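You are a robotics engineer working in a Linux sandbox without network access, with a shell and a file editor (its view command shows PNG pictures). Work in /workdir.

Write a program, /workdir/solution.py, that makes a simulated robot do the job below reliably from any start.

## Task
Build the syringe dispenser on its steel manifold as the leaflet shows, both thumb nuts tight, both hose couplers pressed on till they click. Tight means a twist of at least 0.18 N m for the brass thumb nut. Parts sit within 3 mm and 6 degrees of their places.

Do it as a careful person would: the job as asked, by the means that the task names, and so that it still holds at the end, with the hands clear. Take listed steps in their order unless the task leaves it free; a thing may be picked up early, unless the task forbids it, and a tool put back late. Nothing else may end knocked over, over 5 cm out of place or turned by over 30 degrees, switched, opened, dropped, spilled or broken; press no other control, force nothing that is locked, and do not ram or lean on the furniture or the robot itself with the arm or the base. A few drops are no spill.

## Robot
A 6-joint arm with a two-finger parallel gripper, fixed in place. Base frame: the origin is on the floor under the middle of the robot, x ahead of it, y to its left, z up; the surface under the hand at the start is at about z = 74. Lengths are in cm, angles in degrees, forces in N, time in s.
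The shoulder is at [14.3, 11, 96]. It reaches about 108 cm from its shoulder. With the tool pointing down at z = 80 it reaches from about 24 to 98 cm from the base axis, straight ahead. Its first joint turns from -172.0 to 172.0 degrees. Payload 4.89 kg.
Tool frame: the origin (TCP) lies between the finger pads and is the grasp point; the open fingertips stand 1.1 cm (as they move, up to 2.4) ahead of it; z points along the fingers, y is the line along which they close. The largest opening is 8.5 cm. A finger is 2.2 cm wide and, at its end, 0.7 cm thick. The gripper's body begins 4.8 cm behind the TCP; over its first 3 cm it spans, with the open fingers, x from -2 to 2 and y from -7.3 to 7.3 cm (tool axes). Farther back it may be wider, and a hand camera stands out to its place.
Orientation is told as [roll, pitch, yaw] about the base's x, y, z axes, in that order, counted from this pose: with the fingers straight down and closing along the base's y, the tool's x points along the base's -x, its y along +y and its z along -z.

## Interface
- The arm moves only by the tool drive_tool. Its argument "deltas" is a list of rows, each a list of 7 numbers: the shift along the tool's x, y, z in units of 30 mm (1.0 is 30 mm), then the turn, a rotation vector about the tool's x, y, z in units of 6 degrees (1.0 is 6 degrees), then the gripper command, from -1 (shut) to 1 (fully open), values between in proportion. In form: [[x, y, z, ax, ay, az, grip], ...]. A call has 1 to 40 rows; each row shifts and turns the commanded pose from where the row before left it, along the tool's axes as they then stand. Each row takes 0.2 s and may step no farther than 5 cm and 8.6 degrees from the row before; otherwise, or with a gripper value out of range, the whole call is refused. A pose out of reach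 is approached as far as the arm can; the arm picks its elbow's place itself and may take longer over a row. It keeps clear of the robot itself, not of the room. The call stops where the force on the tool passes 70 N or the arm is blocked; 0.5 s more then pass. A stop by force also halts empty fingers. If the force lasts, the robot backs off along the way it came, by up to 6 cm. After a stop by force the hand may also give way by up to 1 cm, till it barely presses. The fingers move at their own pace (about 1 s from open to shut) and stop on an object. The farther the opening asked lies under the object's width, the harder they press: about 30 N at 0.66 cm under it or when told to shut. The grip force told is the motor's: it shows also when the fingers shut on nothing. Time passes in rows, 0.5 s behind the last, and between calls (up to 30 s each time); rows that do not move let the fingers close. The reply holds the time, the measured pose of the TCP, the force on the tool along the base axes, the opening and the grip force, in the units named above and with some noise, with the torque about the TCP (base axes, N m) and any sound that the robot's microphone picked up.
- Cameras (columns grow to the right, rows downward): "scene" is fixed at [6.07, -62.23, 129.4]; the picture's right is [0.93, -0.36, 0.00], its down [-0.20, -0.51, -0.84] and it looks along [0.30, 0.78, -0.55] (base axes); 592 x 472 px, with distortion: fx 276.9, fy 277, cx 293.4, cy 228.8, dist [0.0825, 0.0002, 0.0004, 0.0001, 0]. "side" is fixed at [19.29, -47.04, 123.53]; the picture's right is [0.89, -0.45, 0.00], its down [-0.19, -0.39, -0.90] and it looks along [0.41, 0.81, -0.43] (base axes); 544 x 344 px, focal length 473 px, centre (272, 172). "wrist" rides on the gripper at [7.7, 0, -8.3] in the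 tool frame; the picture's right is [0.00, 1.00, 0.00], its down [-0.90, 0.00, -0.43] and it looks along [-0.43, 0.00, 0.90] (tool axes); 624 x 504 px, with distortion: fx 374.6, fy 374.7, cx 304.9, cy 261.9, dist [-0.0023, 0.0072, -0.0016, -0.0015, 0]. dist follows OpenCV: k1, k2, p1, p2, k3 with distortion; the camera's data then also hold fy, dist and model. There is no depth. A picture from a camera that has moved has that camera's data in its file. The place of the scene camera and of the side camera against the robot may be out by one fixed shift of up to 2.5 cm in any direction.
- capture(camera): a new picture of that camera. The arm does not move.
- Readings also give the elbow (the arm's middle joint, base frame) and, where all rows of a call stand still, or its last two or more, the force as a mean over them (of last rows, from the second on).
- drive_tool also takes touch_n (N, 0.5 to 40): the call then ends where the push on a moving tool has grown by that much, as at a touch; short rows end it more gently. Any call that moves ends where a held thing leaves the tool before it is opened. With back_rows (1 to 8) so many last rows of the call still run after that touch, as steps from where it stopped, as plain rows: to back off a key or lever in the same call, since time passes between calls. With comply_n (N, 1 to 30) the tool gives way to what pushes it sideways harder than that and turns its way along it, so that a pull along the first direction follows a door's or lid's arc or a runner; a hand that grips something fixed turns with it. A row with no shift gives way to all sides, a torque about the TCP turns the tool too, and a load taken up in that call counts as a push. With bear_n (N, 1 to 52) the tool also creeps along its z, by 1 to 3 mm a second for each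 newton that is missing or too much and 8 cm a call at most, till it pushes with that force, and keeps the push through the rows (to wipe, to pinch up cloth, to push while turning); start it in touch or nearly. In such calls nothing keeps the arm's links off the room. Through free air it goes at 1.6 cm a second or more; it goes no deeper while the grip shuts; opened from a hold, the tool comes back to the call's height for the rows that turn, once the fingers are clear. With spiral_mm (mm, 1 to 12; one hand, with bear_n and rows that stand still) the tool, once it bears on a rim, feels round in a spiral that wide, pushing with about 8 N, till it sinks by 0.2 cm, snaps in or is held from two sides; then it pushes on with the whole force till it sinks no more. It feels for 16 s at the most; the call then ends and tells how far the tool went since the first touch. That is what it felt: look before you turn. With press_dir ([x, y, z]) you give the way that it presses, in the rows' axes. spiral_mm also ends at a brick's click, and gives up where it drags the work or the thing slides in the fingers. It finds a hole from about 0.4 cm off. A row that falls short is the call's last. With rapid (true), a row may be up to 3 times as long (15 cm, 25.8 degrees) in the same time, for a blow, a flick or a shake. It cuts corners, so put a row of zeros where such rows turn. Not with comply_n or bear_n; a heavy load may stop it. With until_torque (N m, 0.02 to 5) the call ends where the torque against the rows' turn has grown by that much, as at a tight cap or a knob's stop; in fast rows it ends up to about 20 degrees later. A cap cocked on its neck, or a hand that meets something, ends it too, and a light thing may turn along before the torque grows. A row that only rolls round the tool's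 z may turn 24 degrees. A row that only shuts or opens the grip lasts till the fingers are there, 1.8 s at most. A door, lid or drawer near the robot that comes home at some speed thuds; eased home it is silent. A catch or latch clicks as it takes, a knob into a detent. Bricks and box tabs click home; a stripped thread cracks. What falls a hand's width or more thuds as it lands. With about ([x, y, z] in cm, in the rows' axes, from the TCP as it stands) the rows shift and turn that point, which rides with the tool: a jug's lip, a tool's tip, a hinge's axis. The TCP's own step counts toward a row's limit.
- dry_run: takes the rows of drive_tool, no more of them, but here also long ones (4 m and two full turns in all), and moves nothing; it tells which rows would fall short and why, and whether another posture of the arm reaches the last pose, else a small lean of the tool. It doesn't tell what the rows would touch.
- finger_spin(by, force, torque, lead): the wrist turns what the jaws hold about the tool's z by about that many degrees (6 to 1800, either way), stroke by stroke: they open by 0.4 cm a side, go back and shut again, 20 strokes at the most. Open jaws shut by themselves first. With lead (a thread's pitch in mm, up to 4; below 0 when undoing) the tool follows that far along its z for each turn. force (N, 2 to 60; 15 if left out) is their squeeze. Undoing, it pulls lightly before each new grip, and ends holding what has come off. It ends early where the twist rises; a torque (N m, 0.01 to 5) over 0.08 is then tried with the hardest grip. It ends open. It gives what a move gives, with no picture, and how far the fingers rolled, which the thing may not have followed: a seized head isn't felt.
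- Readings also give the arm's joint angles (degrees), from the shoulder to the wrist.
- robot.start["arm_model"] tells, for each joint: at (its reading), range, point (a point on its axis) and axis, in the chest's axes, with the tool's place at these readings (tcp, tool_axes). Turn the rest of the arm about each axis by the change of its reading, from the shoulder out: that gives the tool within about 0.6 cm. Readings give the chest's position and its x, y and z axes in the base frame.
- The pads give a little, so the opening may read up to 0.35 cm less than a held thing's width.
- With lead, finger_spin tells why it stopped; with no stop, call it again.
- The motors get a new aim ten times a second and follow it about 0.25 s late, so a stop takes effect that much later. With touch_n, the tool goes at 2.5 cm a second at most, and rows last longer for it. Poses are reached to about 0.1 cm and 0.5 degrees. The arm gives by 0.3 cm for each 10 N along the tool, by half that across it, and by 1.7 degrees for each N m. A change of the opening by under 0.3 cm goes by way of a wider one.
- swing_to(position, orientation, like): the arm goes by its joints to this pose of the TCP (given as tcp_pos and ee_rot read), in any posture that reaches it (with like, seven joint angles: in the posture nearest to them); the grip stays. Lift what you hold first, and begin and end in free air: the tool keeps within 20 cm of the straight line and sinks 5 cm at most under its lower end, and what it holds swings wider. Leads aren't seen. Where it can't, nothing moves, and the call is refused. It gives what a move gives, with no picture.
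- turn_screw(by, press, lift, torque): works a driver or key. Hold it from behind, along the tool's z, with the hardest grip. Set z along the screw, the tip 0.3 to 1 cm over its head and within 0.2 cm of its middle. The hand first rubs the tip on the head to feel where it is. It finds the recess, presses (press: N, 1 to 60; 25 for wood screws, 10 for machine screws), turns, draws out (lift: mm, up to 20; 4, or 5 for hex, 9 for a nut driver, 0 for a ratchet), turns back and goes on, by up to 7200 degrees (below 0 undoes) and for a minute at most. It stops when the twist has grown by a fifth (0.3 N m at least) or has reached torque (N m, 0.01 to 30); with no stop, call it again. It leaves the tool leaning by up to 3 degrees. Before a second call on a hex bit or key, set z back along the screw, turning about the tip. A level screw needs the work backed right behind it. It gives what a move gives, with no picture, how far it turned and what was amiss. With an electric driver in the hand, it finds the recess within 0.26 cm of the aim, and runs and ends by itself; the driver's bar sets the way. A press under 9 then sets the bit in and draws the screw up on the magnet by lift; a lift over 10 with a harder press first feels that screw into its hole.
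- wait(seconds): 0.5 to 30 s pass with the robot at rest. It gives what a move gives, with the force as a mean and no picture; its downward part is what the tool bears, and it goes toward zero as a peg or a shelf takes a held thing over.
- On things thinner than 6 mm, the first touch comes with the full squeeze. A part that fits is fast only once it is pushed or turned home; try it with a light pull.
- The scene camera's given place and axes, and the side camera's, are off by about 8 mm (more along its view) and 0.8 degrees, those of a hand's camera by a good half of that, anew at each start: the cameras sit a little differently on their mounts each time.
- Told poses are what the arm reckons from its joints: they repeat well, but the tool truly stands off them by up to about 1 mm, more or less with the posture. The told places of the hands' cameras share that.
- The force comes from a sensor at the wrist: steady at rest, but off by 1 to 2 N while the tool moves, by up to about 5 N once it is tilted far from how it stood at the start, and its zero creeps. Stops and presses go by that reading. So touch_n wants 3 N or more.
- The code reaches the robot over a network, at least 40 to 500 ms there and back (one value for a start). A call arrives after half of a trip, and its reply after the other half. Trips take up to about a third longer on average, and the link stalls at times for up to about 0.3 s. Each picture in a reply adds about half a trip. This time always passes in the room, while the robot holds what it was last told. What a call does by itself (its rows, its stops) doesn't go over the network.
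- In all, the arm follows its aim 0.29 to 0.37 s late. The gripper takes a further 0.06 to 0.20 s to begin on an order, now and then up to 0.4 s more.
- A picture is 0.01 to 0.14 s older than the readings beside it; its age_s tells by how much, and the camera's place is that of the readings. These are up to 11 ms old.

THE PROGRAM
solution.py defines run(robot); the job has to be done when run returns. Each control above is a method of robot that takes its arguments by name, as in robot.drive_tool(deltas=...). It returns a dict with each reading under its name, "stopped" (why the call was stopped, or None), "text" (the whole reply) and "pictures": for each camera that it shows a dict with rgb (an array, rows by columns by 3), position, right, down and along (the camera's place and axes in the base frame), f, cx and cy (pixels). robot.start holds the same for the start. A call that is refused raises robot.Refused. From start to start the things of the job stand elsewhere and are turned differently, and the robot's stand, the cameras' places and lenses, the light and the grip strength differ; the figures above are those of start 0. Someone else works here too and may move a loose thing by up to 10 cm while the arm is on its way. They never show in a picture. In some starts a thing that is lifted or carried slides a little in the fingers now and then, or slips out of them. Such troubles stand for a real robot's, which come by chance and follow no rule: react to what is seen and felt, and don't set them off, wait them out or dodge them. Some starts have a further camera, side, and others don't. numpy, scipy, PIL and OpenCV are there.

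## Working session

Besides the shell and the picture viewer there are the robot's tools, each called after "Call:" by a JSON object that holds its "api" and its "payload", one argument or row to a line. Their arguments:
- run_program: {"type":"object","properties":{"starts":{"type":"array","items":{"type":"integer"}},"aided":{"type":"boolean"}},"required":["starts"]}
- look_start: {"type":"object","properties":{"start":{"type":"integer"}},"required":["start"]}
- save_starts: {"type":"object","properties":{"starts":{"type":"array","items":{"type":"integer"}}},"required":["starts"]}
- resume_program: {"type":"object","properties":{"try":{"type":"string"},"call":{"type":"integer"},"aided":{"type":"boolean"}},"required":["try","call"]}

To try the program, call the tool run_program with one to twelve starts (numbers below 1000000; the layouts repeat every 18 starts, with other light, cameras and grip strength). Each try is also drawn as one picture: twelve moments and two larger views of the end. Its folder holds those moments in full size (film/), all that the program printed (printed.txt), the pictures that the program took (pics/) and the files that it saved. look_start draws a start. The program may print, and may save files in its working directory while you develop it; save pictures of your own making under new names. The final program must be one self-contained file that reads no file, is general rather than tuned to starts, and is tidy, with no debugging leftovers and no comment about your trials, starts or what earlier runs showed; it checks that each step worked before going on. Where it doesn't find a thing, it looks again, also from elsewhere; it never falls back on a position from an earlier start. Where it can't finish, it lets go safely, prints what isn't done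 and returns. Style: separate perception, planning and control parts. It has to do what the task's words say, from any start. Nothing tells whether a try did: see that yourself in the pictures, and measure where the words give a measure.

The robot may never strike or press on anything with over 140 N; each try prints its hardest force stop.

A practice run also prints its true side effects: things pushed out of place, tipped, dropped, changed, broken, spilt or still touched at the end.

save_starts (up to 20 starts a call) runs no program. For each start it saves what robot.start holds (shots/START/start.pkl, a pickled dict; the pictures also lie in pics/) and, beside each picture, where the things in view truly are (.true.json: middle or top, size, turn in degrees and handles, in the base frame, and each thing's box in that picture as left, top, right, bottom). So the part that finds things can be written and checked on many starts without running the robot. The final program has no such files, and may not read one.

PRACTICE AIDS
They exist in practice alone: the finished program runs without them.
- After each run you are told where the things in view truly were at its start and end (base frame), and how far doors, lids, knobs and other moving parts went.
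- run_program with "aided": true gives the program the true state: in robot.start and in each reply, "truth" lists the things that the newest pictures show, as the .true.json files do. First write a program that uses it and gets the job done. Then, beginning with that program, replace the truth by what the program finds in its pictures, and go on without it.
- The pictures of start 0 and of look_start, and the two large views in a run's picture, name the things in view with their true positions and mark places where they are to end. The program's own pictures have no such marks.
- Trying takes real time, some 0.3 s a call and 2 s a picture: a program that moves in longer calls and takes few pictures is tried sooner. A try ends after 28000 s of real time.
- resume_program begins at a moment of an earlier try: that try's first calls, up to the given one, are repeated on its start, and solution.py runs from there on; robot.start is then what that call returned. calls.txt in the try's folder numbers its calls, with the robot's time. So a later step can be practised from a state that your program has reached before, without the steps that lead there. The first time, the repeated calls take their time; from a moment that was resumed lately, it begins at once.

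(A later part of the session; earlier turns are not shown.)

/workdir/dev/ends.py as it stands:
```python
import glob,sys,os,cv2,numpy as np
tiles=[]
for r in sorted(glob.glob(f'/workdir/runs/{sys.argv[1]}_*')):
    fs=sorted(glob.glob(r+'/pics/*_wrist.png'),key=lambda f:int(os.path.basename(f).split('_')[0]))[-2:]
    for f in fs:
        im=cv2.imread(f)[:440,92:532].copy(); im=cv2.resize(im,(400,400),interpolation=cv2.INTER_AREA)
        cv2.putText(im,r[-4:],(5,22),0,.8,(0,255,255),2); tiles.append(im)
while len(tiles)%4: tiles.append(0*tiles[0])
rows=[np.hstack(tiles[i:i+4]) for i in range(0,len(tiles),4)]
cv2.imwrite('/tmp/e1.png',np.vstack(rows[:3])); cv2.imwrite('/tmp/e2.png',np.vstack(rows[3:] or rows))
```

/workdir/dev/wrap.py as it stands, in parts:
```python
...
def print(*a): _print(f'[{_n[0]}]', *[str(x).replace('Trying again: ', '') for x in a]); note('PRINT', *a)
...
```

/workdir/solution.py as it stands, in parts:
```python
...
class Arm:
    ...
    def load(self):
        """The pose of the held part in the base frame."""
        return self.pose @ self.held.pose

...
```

View /tmp/e1.png

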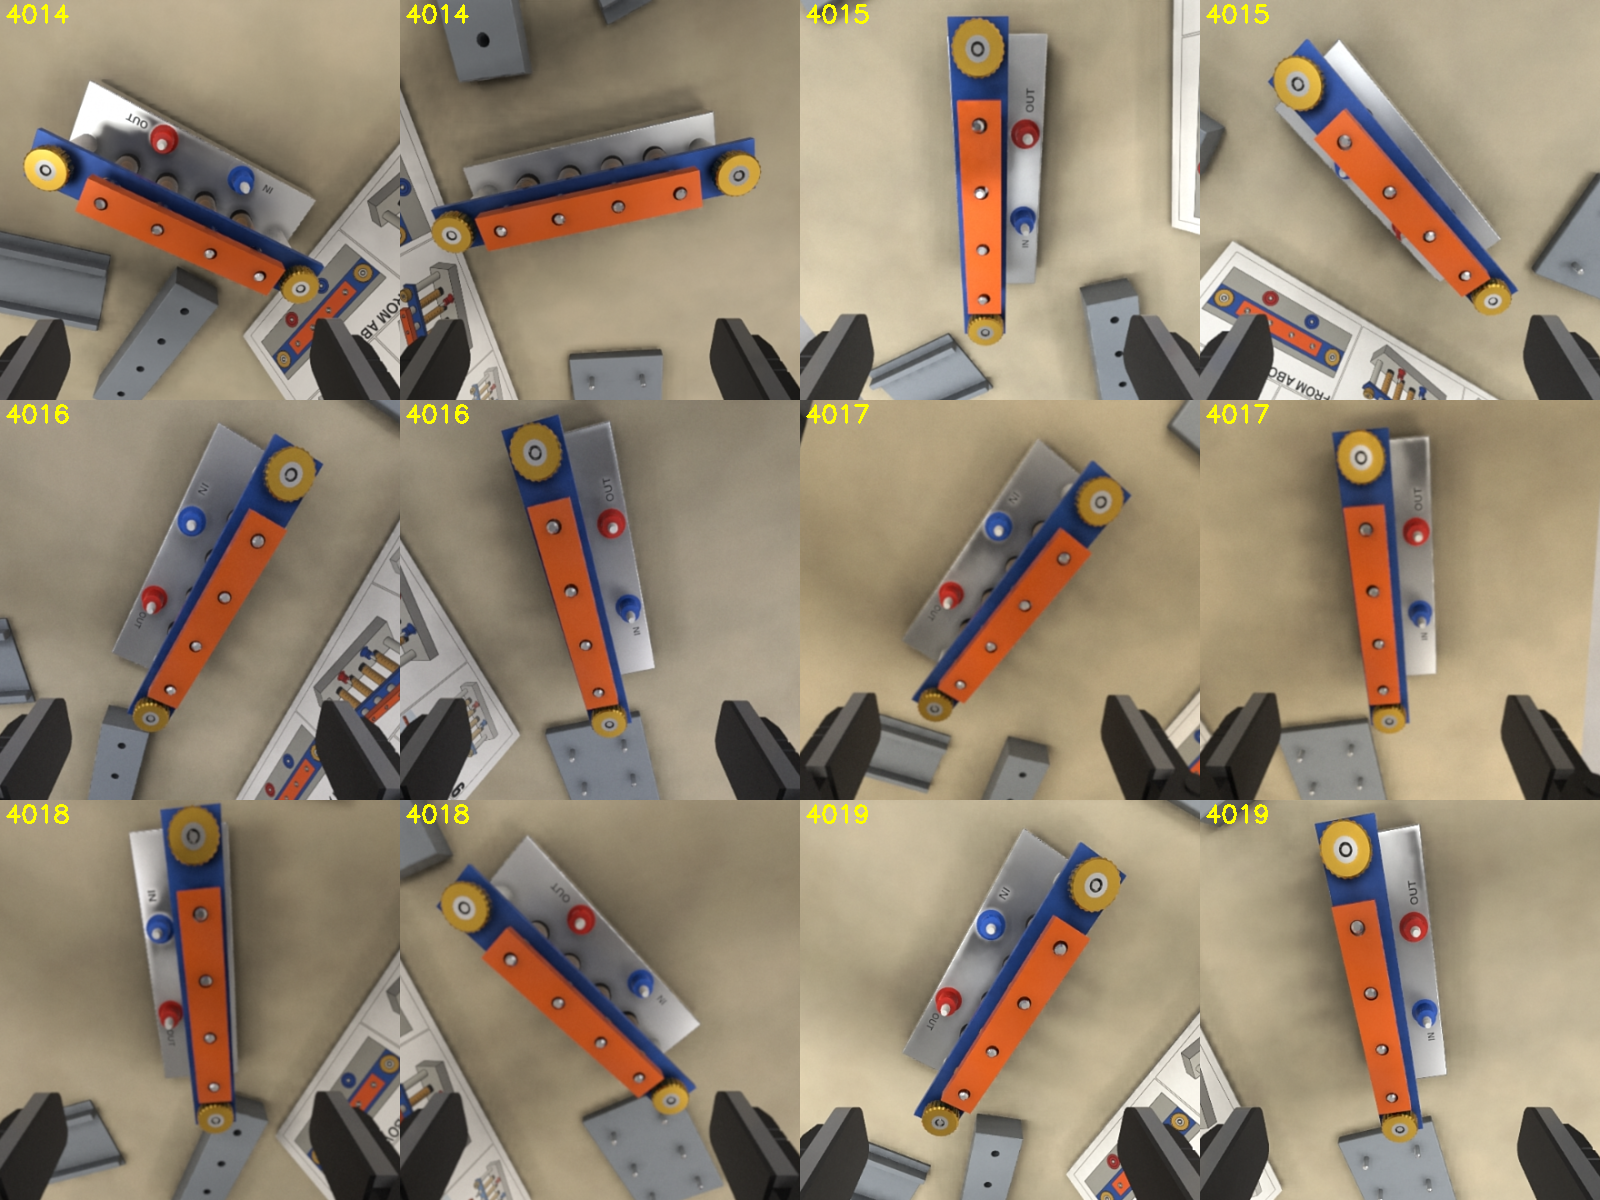

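View /tmp/e2.png

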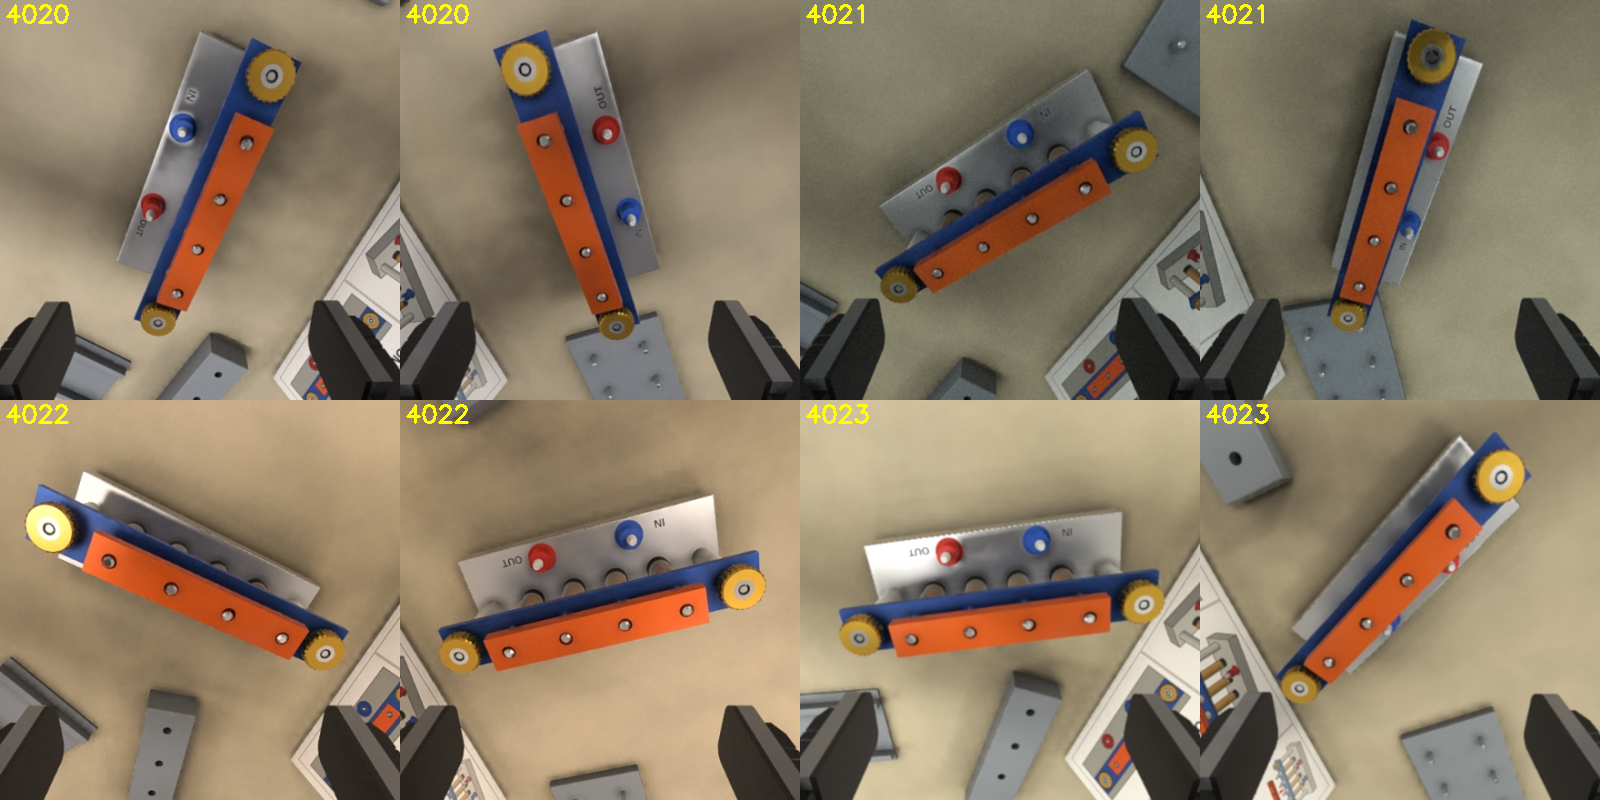

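Call:
{"api": "run_program", "payload": {
  "starts": [4024,4025,4026,4027,4028,4029,4030,4031,5045,5054]
}}

```text
start 4024: the program ran to its end; ended at 1156 s after 502 calls; force stops 0; side effects: none; picture: runs/023_start4024/film.png
truly, at the start (base frame, cm): dispenser manifold middle [72.0, 22.4, 79.6], turned -80.0 degrees; seal ring middle [74.4, 38.0, 74.5], turned -4.0 degrees; amber barrel middle [60.5, 44.6, 77.2], turned -68.0 degrees; plunger middle [86.4, 0.9, 77.8], turned -91.0 degrees; seal ring middle [65.2, 43.8, 74.5], turned -65.0 degrees; amber barrel middle [89.3, 36.9, 77.2], turned 48.0 degrees; plunger middle [86.3, -3.7, 77.8], turned -91.0 degrees; seal ring middle [78.9, 37.7, 74.5], turned -41.0 degrees; amber barrel middle [66.9, 56.3, 77.2], turned -2.0 degrees; plunger middle [86.2, -8.3, 77.8], turned -91.0 degrees; seal ring middle [66.2, 37.0, 74.5], turned 29.0 degrees; amber barrel middle [86.0, 59.3, 77.2], turned 18.0 degrees; plunger middle [86.1, -12.9, 77.8], turned -91.0 degrees; clamp plate middle [77.2, -5.9, 75.9], turned -74.0 degrees; drive bar middle [70.5, -7.8, 76.1], turned -74.0 degrees; spacer sleeve middle [79.5, 43.5, 78.5], turned -90.0 degrees
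truly, at the end (base frame, cm): dispenser manifold middle [72.0, 22.4, 79.6], turned -81.0 degrees; seal ring middle [72.7, 24.3, 77.1], turned -1.0 degrees; amber barrel middle [72.7, 24.3, 80.7], turned -68.0 degrees; plunger middle [72.1, 27.8, 83.2], turned -92.0 degrees; seal ring middle [73.9, 17.2, 77.1], turned -124.0 degrees; amber barrel middle [72.1, 27.9, 80.7], turned 19.0 degrees; plunger middle [72.7, 24.3, 83.2], turned -92.0 degrees; seal ring middle [73.3, 20.8, 77.1], turned -40.0 degrees; amber barrel middle [73.3, 20.7, 80.7], turned -4.0 degrees; plunger middle [73.3, 20.7, 83.2], turned -92.0 degrees; seal ring middle [72.1, 27.8, 77.1], turned 79.0 degrees; amber barrel middle [73.9, 17.2, 80.7], turned -44.0 degrees; plunger middle [73.9, 17.2, 83.2], turned -92.0 degrees; clamp plate middle [73.0, 22.5, 83.5], turned -81.0 degrees; drive bar middle [73.0, 22.5, 85.8], turned -81.0 degrees; spacer sleeve middle [71.6, 31.4, 79.9], turned -90.0 degrees
The dispenser is built.

start 4025: the program ran to its end; ended at 1180 s after 482 calls; force stops 0; side effects: none; picture: runs/023_start4025/film.png
truly, at the start (base frame, cm): dispenser manifold middle [60.5, 7.6, 79.6], turned -75.0 degrees; seal ring middle [53.4, 48.2, 74.5], turned -5.0 degrees; amber barrel middle [41.8, 38.2, 77.2], turned 164.0 degrees; plunger middle [65.9, -14.6, 77.8], turned -82.0 degrees; seal ring middle [71.8, 32.9, 74.5], turned 165.0 degrees; amber barrel middle [50.7, 33.2, 77.2], turned 30.0 degrees; plunger middle [66.6, -19.1, 77.8], turned -82.0 degrees; seal ring middle [47.2, 54.6, 74.5], turned -52.0 degrees; amber barrel middle [63.9, 21.9, 77.2], turned -173.0 degrees; plunger middle [67.2, -23.7, 77.8], turned -82.0 degrees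; seal ring middle [54.1, 52.9, 74.5], turned 127.0 degrees; amber barrel middle [70.4, 20.0, 77.2], turned -63.0 degrees; plunger middle [67.9, -28.2, 77.8], turned -82.0 degrees; clamp plate middle [47.3, -20.4, 75.9], turned -111.0 degrees; drive bar middle [40.7, -17.9, 76.1], turned -111.0 degrees; spacer sleeve middle [59.5, 28.5, 78.5], turned -90.0 degrees
truly, at the end (base frame, cm): dispenser manifold middle [60.5, 7.6, 79.6], turned -75.0 degrees; seal ring middle [61.0, 9.5, 77.1], turned -14.0 degrees; amber barrel middle [62.8, 2.6, 80.7], turned 169.0 degrees; plunger middle [60.1, 13.0, 83.2], turned -97.0 degrees; seal ring middle [60.1, 13.0, 77.1], turned -142.0 degrees; amber barrel middle [62.0, 6.1, 80.7], turned 34.0 degrees; plunger middle [61.1, 9.5, 83.2], turned -77.0 degrees; seal ring middle [62.9, 2.6, 77.1], turned 0.0 degrees; amber barrel middle [61.1, 9.5, 80.7], turned -170.0 degrees; plunger middle [62.0, 6.1, 83.2], turned -77.0 degrees; seal ring middle [61.9, 6.1, 77.1], turned 130.0 degrees; amber barrel middle [60.2, 13.1, 80.7], turned -58.0 degrees; plunger middle [62.8, 2.6, 83.2], turned -77.0 degrees; clamp plate middle [61.4, 7.9, 83.5], turned -76.0 degrees; drive bar middle [61.5, 7.9, 85.8], turned -75.0 degrees; spacer sleeve middle [63.7, -0.9, 79.9], turned -85.0 degrees
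The dispenser is built.

start 4026: the program ran to its end; ended at 1308 s after 500 calls; force stops 0; side effects: none; picture: runs/023_start4026/film.png
truly, at the start (base frame, cm): dispenser manifold middle [72.8, 17.5, 79.6], turned -102.0 degrees; seal ring middle [49.5, 37.6, 74.5], turned 46.0 degrees; amber barrel middle [54.8, 56.8, 77.2], turned 86.0 degrees; plunger middle [76.5, -3.6, 77.8], turned -82.0 degrees; seal ring middle [64.8, 34.9, 74.5], turned 79.0 degrees; amber barrel middle [60.0, 35.0, 78.1], turned 145.0 degrees; plunger middle [77.1, -8.2, 77.8], turned -82.0 degrees; seal ring middle [60.4, 34.7, 74.5], turned 129.0 degrees; amber barrel middle [81.8, 47.0, 77.2], turned -125.0 degrees; plunger middle [77.7, -12.8, 77.8], turned -82.0 degrees; seal ring middle [59.4, 6.9, 74.5], turned 88.0 degrees; amber barrel middle [53.7, 26.8, 77.2], turned -132.0 degrees; plunger middle [78.3, -17.3, 77.8], turned -82.0 degrees; clamp plate middle [66.4, -10.8, 75.9], turned -87.0 degrees; drive bar middle [59.4, -11.2, 76.1], turned -87.0 degrees; spacer sleeve middle [66.5, 41.8, 78.5], turned -73.0 degrees
truly, at the end (base frame, cm): dispenser manifold middle [72.8, 17.5, 79.6], turned -102.0 degrees; seal ring middle [72.7, 12.1, 77.1], turned 104.0 degrees; amber barrel middle [72.7, 12.0, 80.7], turned 84.0 degrees; plunger middle [75.0, 22.6, 83.2], turned -95.0 degrees; seal ring middle [74.2, 19.1, 77.1], turned 66.0 degrees; amber barrel middle [75.0, 22.6, 80.7], turned 142.0 degrees; plunger middle [74.2, 19.1, 83.2], turned -85.0 degrees; seal ring middle [73.4, 15.6, 77.1], turned 126.0 degrees; amber barrel middle [73.4, 15.6, 80.7], turned -126.0 degrees; plunger middle [73.4, 15.6, 83.2], turned -85.0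 degrees; seal ring middle [74.9, 22.6, 77.1], turned 136.0 degrees; amber barrel middle [74.2, 19.1, 80.7], turned -134.0 degrees; plunger middle [72.7, 12.0, 83.2], turned -85.0 degrees; clamp plate middle [73.8, 17.3, 83.5], turned -102.0 degrees; drive bar middle [73.9, 17.3, 85.8], turned -103.0 degrees; spacer sleeve middle [75.7, 26.2, 79.9], turned -76.0 degrees
The dispenser is built.

start 4027: the program ran to its end; ended at 1098 s after 487 calls; force stops 0; side effects: none; picture: runs/023_start4027/film.png
truly, at the start (base frame, cm): dispenser manifold middle [66.3, 27.0, 79.6], turned 73.0 degrees; seal ring middle [50.3, 61.3, 74.5], turned -82.0 degrees; amber barrel middle [70.3, 65.3, 77.2], turned -24.0 degrees; plunger middle [69.6, 6.5, 77.8], turned -92.0 degrees; seal ring middle [47.6, 29.7, 74.5], turned -9.0 degrees; amber barrel middle [74.5, 55.9, 77.2], turned -24.0 degrees; plunger middle [69.4, 1.9, 77.8], turned -92.0 degrees; seal ring middle [49.2, 38.4, 74.5], turned 10.0 degrees; amber barrel middle [57.2, 70.0, 77.2], turned 106.0 degrees; plunger middle [69.3, -2.7, 77.8], turned -92.0 degrees; seal ring middle [56.8, 41.2, 74.5], turned -75.0 degrees; amber barrel middle [74.5, 41.5, 77.2], turned -69.0 degrees; plunger middle [69.1, -7.3, 77.8], turned -92.0 degrees; clamp plate middle [58.8, -1.7, 75.9], turned -112.0 degrees; drive bar middle [52.3, 0.9, 76.1], turned -112.0 degrees; spacer sleeve middle [63.8, 48.1, 78.5], turned -96.0 degrees
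truly, at the end (base frame, cm): dispenser manifold middle [66.3, 27.0, 79.6], turned 73.0 degrees; seal ring middle [67.0, 32.4, 77.1], turned -62.0 degrees; amber barrel middle [65.9, 29.0, 80.7], turned -12.0 degrees; plunger middle [63.7, 22.2, 83.2], turned -79.0 degrees; seal ring middle [64.8, 25.6, 77.1], turned -18.0 degrees; amber barrel middle [64.8, 25.6, 80.7], turned -27.0 degrees; plunger middle [64.8, 25.5, 83.2], turned -89.0 degrees; seal ring middle [65.8, 29.0, 77.1], turned 14.0 degrees; amber barrel middle [67.0, 32.5, 80.7], turned 121.0 degrees; plunger middle [66.0, 29.0, 83.2], turned -89.0 degrees; seal ring middle [63.7, 22.1, 77.1], turned -23.0 degrees; amber barrel middle [63.7, 22.2, 80.7], turned -66.0 degrees; plunger middle [67.1, 32.5, 83.2], turned -80.0 degrees; clamp plate middle [65.3, 27.3, 83.5], turned -108.0 degrees; drive bar middle [65.4, 27.3, 85.8], turned -107.0 degrees; spacer sleeve middle [68.1, 35.9, 79.9], turned -93.0 degrees
The dispenser is built.

start 4028: the program ran to its end; ended at 1455 s after 555 calls; force stops 0; side effects: none; picture: runs/023_start4028/film.png
truly, at the start (base frame, cm): dispenser manifold middle [62.9, 11.0, 79.6], turned -107.0 degrees; seal ring middle [44.7, 42.6, 74.5], turned 44.0 degrees; amber barrel middle [68.2, 29.9, 74.9], turned 72.0 degrees; plunger middle [67.4, -5.3, 77.8], turned -103.0 degrees; seal ring middle [41.1, 54.4, 74.5], turned 139.0 degrees; amber barrel middle [74.7, 46.5, 77.2], turned -121.0 degrees; plunger middle [66.3, -9.8, 77.8], turned -103.0 degrees; seal ring middle [61.5, 51.9, 74.5], turned 44.0 degrees; amber barrel middle [46.8, 36.8, 77.2], turned -28.0 degrees; plunger middle [65.3, -14.2, 77.8], turned -103.0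 degrees; seal ring middle [71.9, 30.5, 74.5], turned 31.0 degrees; amber barrel middle [71.3, 46.1, 74.9], turned -53.0 degrees; plunger middle [64.3, -18.7, 77.8], turned -103.0 degrees; clamp plate middle [55.5, -17.3, 75.9], turned -86.0 degrees; drive bar middle [48.5, -17.8, 76.1], turned -86.0 degrees; spacer sleeve middle [55.9, 33.8, 78.5], turned -109.0 degrees
truly, at the end (base frame, cm): dispenser manifold middle [62.9, 11.0, 79.6], turned -106.0 degrees; seal ring middle [64.3, 12.5, 77.1], turned 59.0 degrees; amber barrel middle [63.3, 9.0, 80.7], turned 49.0 degrees; plunger middle [65.4, 15.9, 83.2], turned -119.0 degrees; seal ring middle [62.3, 5.6, 77.1], turned 144.0 degrees; amber barrel middle [64.3, 12.4, 80.7], turned -110.0 degrees; plunger middle [64.4, 12.4, 83.2], turned -99.0 degrees; seal ring middle [63.4, 9.0, 77.1], turned 46.0 degrees; amber barrel middle [65.4, 15.9, 80.7], turned -25.0 degrees; plunger middle [63.3, 8.9, 83.2], turned -100.0 degrees; seal ring middle [65.4, 16.0, 77.1], turned 36.0 degrees; amber barrel middle [62.3, 5.6, 80.7], turned -131.0 degrees; plunger middle [62.3, 5.6, 83.2], turned -100.0 degrees; clamp plate middle [63.9, 10.6, 83.5], turned -107.0 degrees; drive bar middle [63.8, 10.8, 85.8], turned -106.0 degrees; spacer sleeve middle [61.4, 2.1, 79.9], turned -106.0 degrees
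The dispenser is built.

start 4029: the program ran to its end; ended at 1121 s after 484 calls; force stops 0; side effects: none; picture: runs/023_start4029/film.png
truly, at the start (base frame, cm): dispenser manifold middle [71.2, 15.2, 79.6], turned -81.0 degrees; seal ring middle [58.1, 29.0, 74.5], turned -146.0 degrees; amber barrel middle [86.7, 34.1, 77.2], turned -88.0 degrees; plunger middle [79.1, -9.4, 77.8], turned -81.0 degrees; seal ring middle [80.3, 21.4, 74.5], turned -76.0 degrees; amber barrel middle [71.0, 49.5, 77.2], turned 101.0 degrees; plunger middle [79.8, -14.0, 77.8], turned -81.0 degrees; seal ring middle [81.1, 11.0, 74.5], turned 166.0 degrees; amber barrel middle [71.3, 28.9, 77.2], turned 15.0 degrees; plunger middle [80.5, -18.5, 77.8], turned -81.0 degrees; seal ring middle [65.7, 40.8, 74.5], turned 153.0 degrees; amber barrel middle [83.8, 30.1, 77.2], turned -121.0 degrees; plunger middle [81.2, -23.1, 77.8], turned -81.0 degrees; clamp plate middle [67.5, -15.8, 75.9], turned -77.0 degrees; drive bar middle [60.7, -17.3, 76.1], turned -77.0 degrees; spacer sleeve middle [74.5, 33.5, 78.5], turned -90.0 degrees
truly, at the end (base frame, cm): dispenser manifold middle [71.2, 15.2, 79.6], turned -81.0 degrees; seal ring middle [72.5, 13.6, 77.1], turned -147.0 degrees; amber barrel middle [72.5, 13.6, 80.7], turned -88.0 degrees; plunger middle [71.3, 20.7, 83.2], turned -81.0 degrees; amber barrel middle [73.0, 10.1, 80.7], turned 101.0 degrees; plunger middle [71.9, 17.1, 83.2], turned -82.0 degrees; amber barrel middle [71.3, 20.7, 80.7], turned 22.0 degrees; plunger middle [72.5, 13.7, 83.2], turned -82.0 degrees; seal ring middle [73.0, 10.1, 77.1], turned -156.0 degrees; amber barrel middle [71.9, 17.1, 80.7], turned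 -120.0 degrees; plunger middle [73.1, 10.1, 83.2], turned -82.0 degrees; clamp plate middle [72.1, 15.4, 83.5], turned -80.0 degrees; drive bar middle [72.2, 15.4, 85.8], turned -81.0 degrees; spacer sleeve middle [70.7, 24.3, 79.9], turned -88.0 degrees; spacer sleeve middle [73.6, 6.5, 79.9], turned -90.0 degrees; brass thumb nut middle [73.6, 6.5, 84.6], turned -73.0 degrees
The dispenser is built.

start 4030: the program ran to its end; ended at 1154 s after 506 calls; force stops 0; side effects: none; picture: runs/023_start4030/film.png
truly, at the start (base frame, cm): dispenser manifold middle [53.7, 14.0, 79.6], turned -86.0 degrees; seal ring middle [53.9, 48.5, 74.5], turned 17.0 degrees; amber barrel middle [84.7, 45.7, 77.2], turned -86.0 degrees; plunger middle [79.8, 11.9, 77.8], turned -85.0 degrees; seal ring middle [76.4, 33.1, 74.5], turned 148.0 degrees; amber barrel middle [80.5, 48.9, 78.3], turned 113.0 degrees; plunger middle [80.2, 7.3, 77.8], turned -85.0 degrees; seal ring middle [54.7, 43.0, 74.5], turned 179.0 degrees; amber barrel middle [83.2, 64.1, 77.2], turned 158.0 degrees; plunger middle [80.6, 2.7, 77.8], turned -85.0 degrees; seal ring middle [69.8, 65.6, 74.5], turned 95.0 degrees; amber barrel middle [67.7, 20.7, 77.2], turned -121.0 degrees; plunger middle [81.0, -1.9, 77.8], turned -85.0 degrees; clamp plate middle [71.9, -2.4, 75.9], turned -88.0 degrees; drive bar middle [64.9, -2.6, 76.1], turned -88.0 degrees; spacer sleeve middle [74.5, 43.5, 78.5], turned -90.0 degrees
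truly, at the end (base frame, cm): dispenser manifold middle [53.6, 14.0, 79.6], turned -86.0 degrees; seal ring middle [54.8, 12.3, 77.1], turned 21.0 degrees; amber barrel middle [54.7, 12.3, 80.7], turned -73.0 degrees; plunger middle [54.6, 15.9, 83.2], turned -82.0 degrees; seal ring middle [54.5, 15.8, 77.1], turned 133.0 degrees; amber barrel middle [54.5, 15.8, 80.7], turned 117.0 degrees; plunger middle [54.2, 19.4, 83.2], turned -81.0 degrees; seal ring middle [54.3, 19.4, 77.1], turned -127.0 degrees; amber barrel middle [55.0, 8.6, 80.7], turned 84.0 degrees; plunger middle [54.8, 12.3, 83.2], turned -82.0 degrees; seal ring middle [55.0, 8.6, 77.1], turned 43.0 degrees; amber barrel middle [54.2, 19.4, 80.7], turned -137.0 degrees; plunger middle [55.0, 8.6, 83.2], turned -82.0 degrees; clamp plate middle [54.6, 14.0, 83.5], turned -86.0 degrees; drive bar middle [54.7, 14.0, 85.8], turned -86.0 degrees; spacer sleeve middle [54.0, 23.0, 79.9], turned -87.0 degrees
The dispenser is built.

start 4031: the program ran to its end; ended at 1339 s after 516 calls; force stops 0; side effects: none; picture: runs/023_start4031/film.png
truly, at the start (base frame, cm): dispenser manifold middle [69.0, 29.8, 79.6], turned -92.0 degrees; seal ring middle [47.7, 43.9, 74.5], turned 109.0 degrees; amber barrel middle [59.5, 30.2, 77.2], turned 178.0 degrees; plunger middle [78.5, 16.1, 77.8], turned -94.0 degrees; seal ring middle [59.2, 33.9, 74.5], turned -133.0 degrees; amber barrel middle [54.9, 56.7, 77.2], turned 127.0 degrees; plunger middle [78.2, 11.5, 77.8], turned -94.0 degrees; seal ring middle [76.1, 75.5, 74.5], turned -168.0 degrees; amber barrel middle [81.7, 29.5, 77.2], turned -72.0 degrees; plunger middle [77.8, 6.9, 77.8], turned -94.0 degrees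; seal ring middle [51.8, 43.8, 74.5], turned 15.0 degrees; amber barrel middle [52.4, 46.2, 77.2], turned 112.0 degrees; plunger middle [77.5, 2.3, 77.8], turned -94.0 degrees; clamp plate middle [61.8, 3.7, 75.9], turned -68.0 degrees; drive bar middle [55.4, 1.1, 76.1], turned -68.0 degrees; spacer sleeve middle [71.5, 47.0, 78.5], turned -99.0 degrees
truly, at the end (base frame, cm): dispenser manifold middle [68.9, 29.8, 79.6], turned -92.0 degrees; seal ring middle [70.0, 31.6, 77.1], turned 117.0 degrees; amber barrel middle [70.1, 35.2, 80.7], turned 176.0 degrees; plunger middle [70.1, 35.2, 83.2], turned -96.0 degrees; amber barrel middle [69.8, 24.4, 80.7], turned 126.0 degrees; plunger middle [70.0, 31.6, 83.2], turned -96.0 degrees; seal ring middle [69.8, 24.3, 77.1], turned -125.0 degrees; amber barrel middle [70.0, 31.6, 80.7], turned -74.0 degrees; plunger middle [69.9, 28.0, 83.2], turned -95.0 degrees; seal ring middle [69.9, 28.0, 77.1], turned 6.0 degrees; amber barrel middle [69.9, 28.0, 80.7], turned 111.0 degrees; plunger middle [69.8, 24.4, 83.2], turned -95.0 degrees; clamp plate middle [70.0, 29.7, 83.5], turned -92.0 degrees; drive bar middle [70.0, 29.8, 85.8], turned -92.0 degrees; spacer sleeve middle [70.2, 38.7, 79.9], turned -100.0 degrees; spacer sleeve middle [69.7, 20.7, 79.9], turned -100.0 degrees
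The dispenser is built.

start 5045: the program ran to its end; ended at 1109 s after 499 calls; force stops 0; side effects: none; picture: runs/023_start5045/film.png
truly, at the start (base frame, cm): dispenser manifold middle [56.4, 13.5, 79.6], turned -97.0 degrees; seal ring middle [53.8, 44.7, 74.5], turned -19.0 degrees; amber barrel middle [53.2, 49.0, 77.2], turned -104.0 degrees; plunger middle [64.3, -3.6, 77.8], turned -77.0 degrees; seal ring middle [39.5, 29.8, 74.5], turned 54.0 degrees; amber barrel middle [68.6, 7.8, 77.2], turned -27.0 degrees; plunger middle [65.3, -8.1, 77.8], turned -77.0 degrees; seal ring middle [53.3, 37.0, 74.5], turned 90.0 degrees; amber barrel middle [43.5, 29.1, 75.3], turned 111.0 degrees; plunger middle [66.4, -12.6, 77.8], turned -77.0 degrees; seal ring middle [46.2, 3.9, 74.5], turned 36.0 degrees; amber barrel middle [61.7, 28.2, 77.2], turned -168.0 degrees; plunger middle [67.5, -17.0, 77.8], turned -77.0 degrees; clamp plate middle [56.3, -16.0, 75.9], turned -95.0 degrees; drive bar middle [49.4, -15.4, 76.1], turned -95.0 degrees; spacer sleeve middle [59.5, 33.5, 78.5], turned -90.0 degrees
truly, at the end (base frame, cm): dispenser manifold middle [56.4, 13.5, 79.6], turned -97.0 degrees; seal ring middle [56.7, 8.0, 77.1], turned -25.0 degrees; amber barrel middle [57.1, 11.6, 80.7], turned -100.0 degrees; plunger middle [58.1, 18.7, 83.2], turned -84.0 degrees; seal ring middle [57.2, 11.6, 77.1], turned 35.0 degrees; amber barrel middle [58.0, 18.7, 80.7], turned -23.0 degrees; plunger middle [57.6, 15.1, 83.2], turned -74.0 degrees; seal ring middle [57.6, 15.1, 77.1], turned 81.0 degrees; amber barrel middle [56.7, 8.0, 80.7], turned 70.0 degrees; plunger middle [57.2, 11.6, 83.2], turned -74.0 degrees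; seal ring middle [58.0, 18.7, 77.1], turned 88.0 degrees; amber barrel middle [57.6, 15.1, 80.7], turned -169.0 degrees; plunger middle [56.8, 8.0, 83.2], turned -73.0 degrees; clamp plate middle [57.3, 13.4, 83.5], turned -97.0 degrees; drive bar middle [57.4, 13.3, 85.8], turned -97.0 degrees; spacer sleeve middle [58.5, 22.3, 79.9], turned -87.0 degrees
The dispenser is built.

start 5054: the program ran to its end; ended at 1573 s after 591 calls; force stops 0; side effects: none; picture: runs/023_start5054/film.png
truly, at the start (base frame, cm): dispenser manifold middle [62.9, 11.0, 79.6], turned -107.0 degrees; seal ring middle [44.7, 42.6, 74.5], turned 44.0 degrees; amber barrel middle [68.2, 29.9, 74.9], turned 72.0 degrees; plunger middle [67.4, -5.3, 77.8], turned -103.0 degrees; seal ring middle [41.1, 54.4, 74.5], turned 139.0 degrees; amber barrel middle [74.7, 46.5, 77.2], turned -121.0 degrees; plunger middle [66.3, -9.8, 77.8], turned -103.0 degrees; seal ring middle [61.5, 51.9, 74.5], turned 44.0 degrees; amber barrel middle [46.8, 36.8, 77.2], turned -28.0 degrees; plunger middle [65.3, -14.2, 77.8], turned -103.0 degrees; seal ring middle [71.9, 30.5, 74.5], turned 31.0 degrees; amber barrel middle [71.3, 46.1, 74.9], turned -53.0 degrees; plunger middle [64.3, -18.7, 77.8], turned -103.0 degrees; clamp plate middle [55.5, -17.3, 75.9], turned -86.0 degrees; drive bar middle [48.5, -17.8, 76.1], turned -86.0 degrees; spacer sleeve middle [55.9, 33.8, 78.5], turned -109.0 degrees
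truly, at the end (base frame, cm): dispenser manifold middle [62.8, 11.0, 79.6], turned -107.0 degrees; seal ring middle [64.3, 12.4, 77.1], turned 56.0 degrees; amber barrel middle [63.3, 9.1, 80.7], turned -151.0 degrees; plunger middle [65.4, 15.9, 83.2], turned -120.0 degrees; seal ring middle [62.3, 5.6, 77.1], turned 78.0 degrees; amber barrel middle [64.3, 12.5, 80.7], turned -106.0 degrees; plunger middle [64.3, 12.4, 83.2], turned -100.0 degrees; amber barrel middle [65.4, 15.9, 80.7], turned -25.0 degrees; plunger middle [63.3, 9.0, 83.2], turned -100.0 degrees; amber barrel middle [62.3, 5.6, 80.7], turned -146.0 degrees; plunger middle [62.3, 5.6, 83.2], turned -100.0 degrees; clamp plate middle [63.9, 10.8, 83.5], turned -107.0 degrees; drive bar middle [63.9, 10.7, 85.8], turned -107.0 degrees; spacer sleeve middle [61.3, 2.1, 79.9], turned -116.0 degrees; spacer sleeve middle [66.4, 19.3, 79.9], turned -108.0 degrees; brass thumb nut middle [61.2, 2.1, 84.6], turned -133.0 degrees
Trying again: the seal ring is not in the fingers.
The dispenser is built.
```

```bash
cd /workdir; python3 dev/ends.py 023; for r in runs/023_*; do echo -n "$(basename $r):$(grep -c finger_spin $r/calls.txt) "; done; echo; md5sum solution.py runs/023_start5054/solution.py; cat > dev/rings.py <<'E'
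import glob,os,json,cv2,numpy as np
tiles=[]
for s,(x,y) in {'4029':(72.2,15.4),'4031':(70.0,29.8),'5054':(63.9,10.7)}.items():
    r=f'/workdir/runs/023_start{s}'
    fs=sorted(glob.glob(r+'/pics/*_wrist.png'),key=lambda f:int(os.path.basename(f).split('_')[0]))
    near=[]
    for f in fs:
        c=json.load(open(f[:-4]+'.json')); d=np.array([x,y,77.1])-c['position']
        z=d@c['along']; u=c['cx']+c['f']*(d@c['right'])/z; v=c['cy']+c['f']*(d@c['down'])/z
        if 0<z<26 and 150<u<480 and 60<v<450: near.append(f)
    print(s,len(fs),len(near))
    pick=near[len(near)*33//100:][:8:2]
    for f in pick:
        im=cv2.resize(cv2.imread(f),(400,323),interpolation=cv2.INTER_AREA); cv2.putText(im,s+' '+os.path.basename(f)[:3],(5,22),0,.7,(0,255,255),2); tiles.append(im)
cv2.imwrite('/tmp/r.png',np.vstack([np.hstack(tiles[i:i+4]) for i in range(0,12,4)]))
E
python3 dev/rings.py
```

```text
023_start4024:6 023_start4025:6 023_start4026:6 023_start4027:6 023_start4028:6 023_start4029:6 023_start4030:6 023_start4031:6 023_start5045:6 023_start5054:6 
9095a17fdb691d8d73c0320f4ffc7819  solution.py
9095a17fdb691d8d73c0320f4ffc7819  runs/023_start5054/solution.py
4029 113 46
4031 122 43
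5054 148 43
```

View /tmp/e1.png

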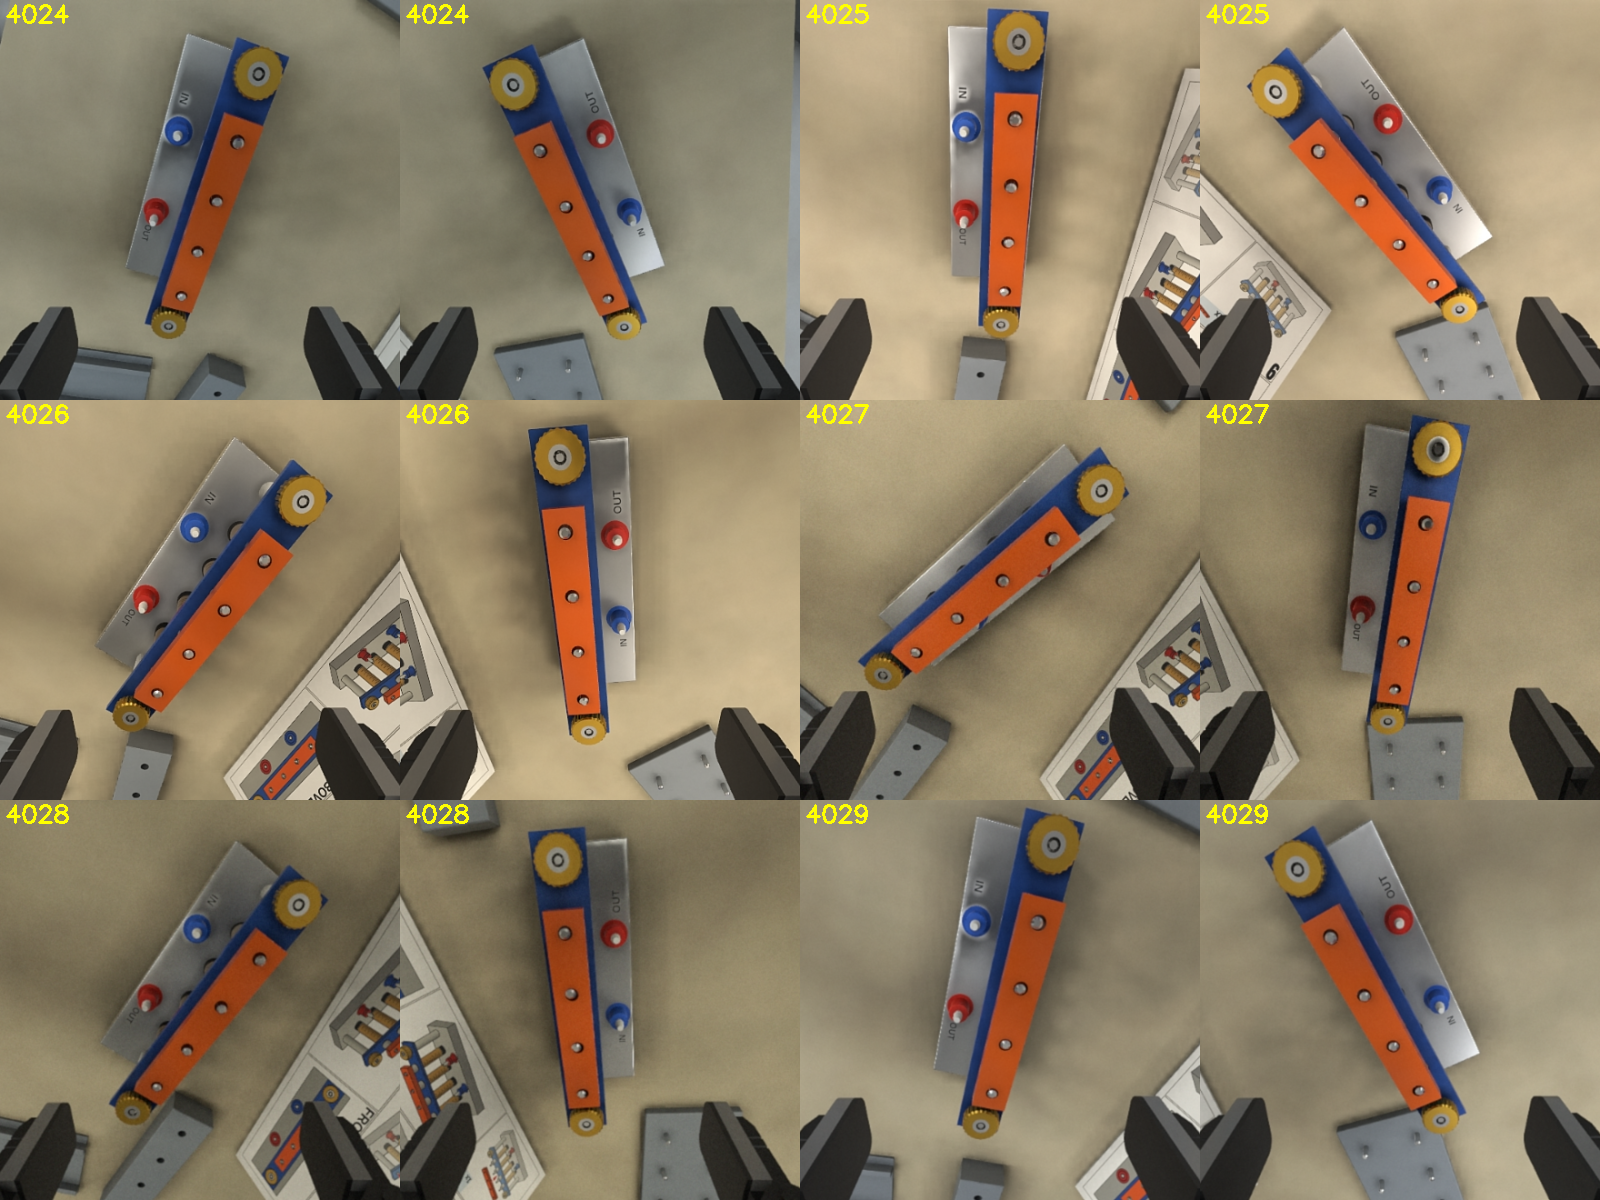

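View /tmp/e2.png

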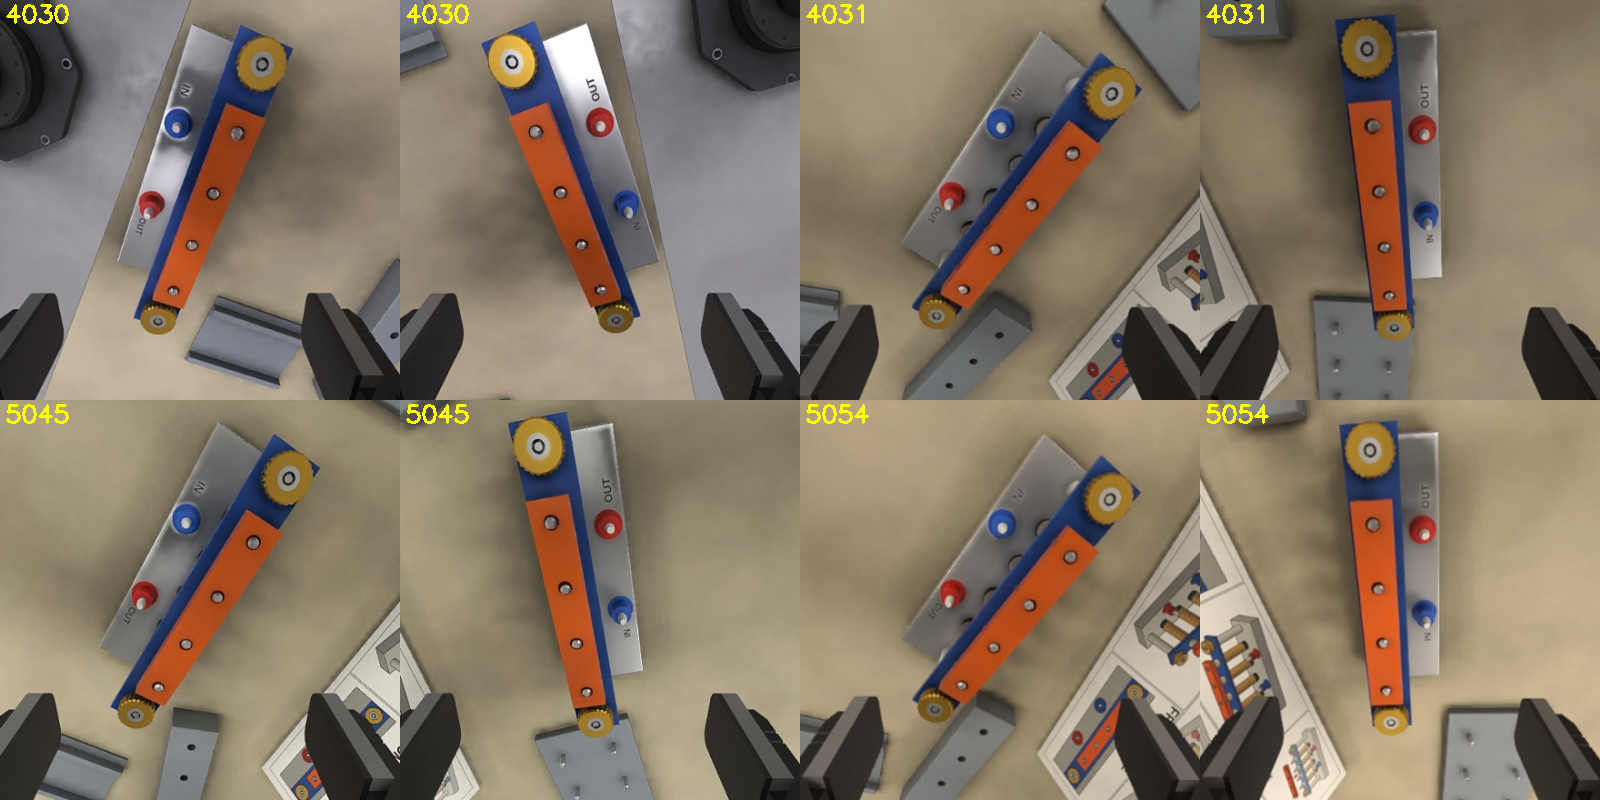

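View /tmp/r.png

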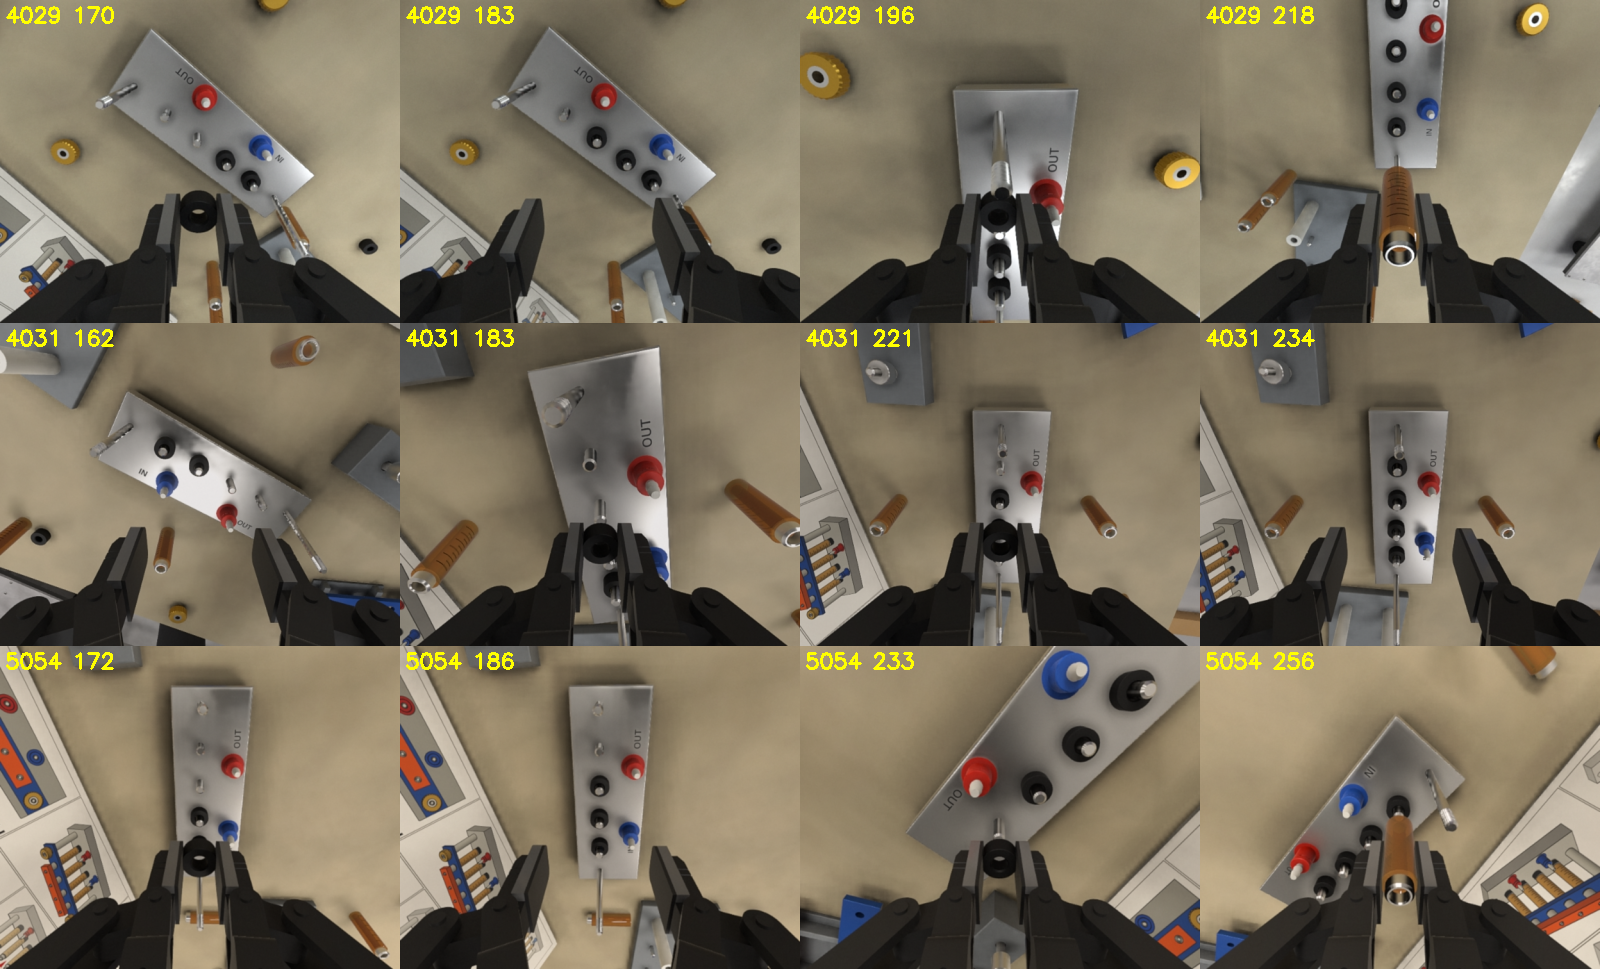

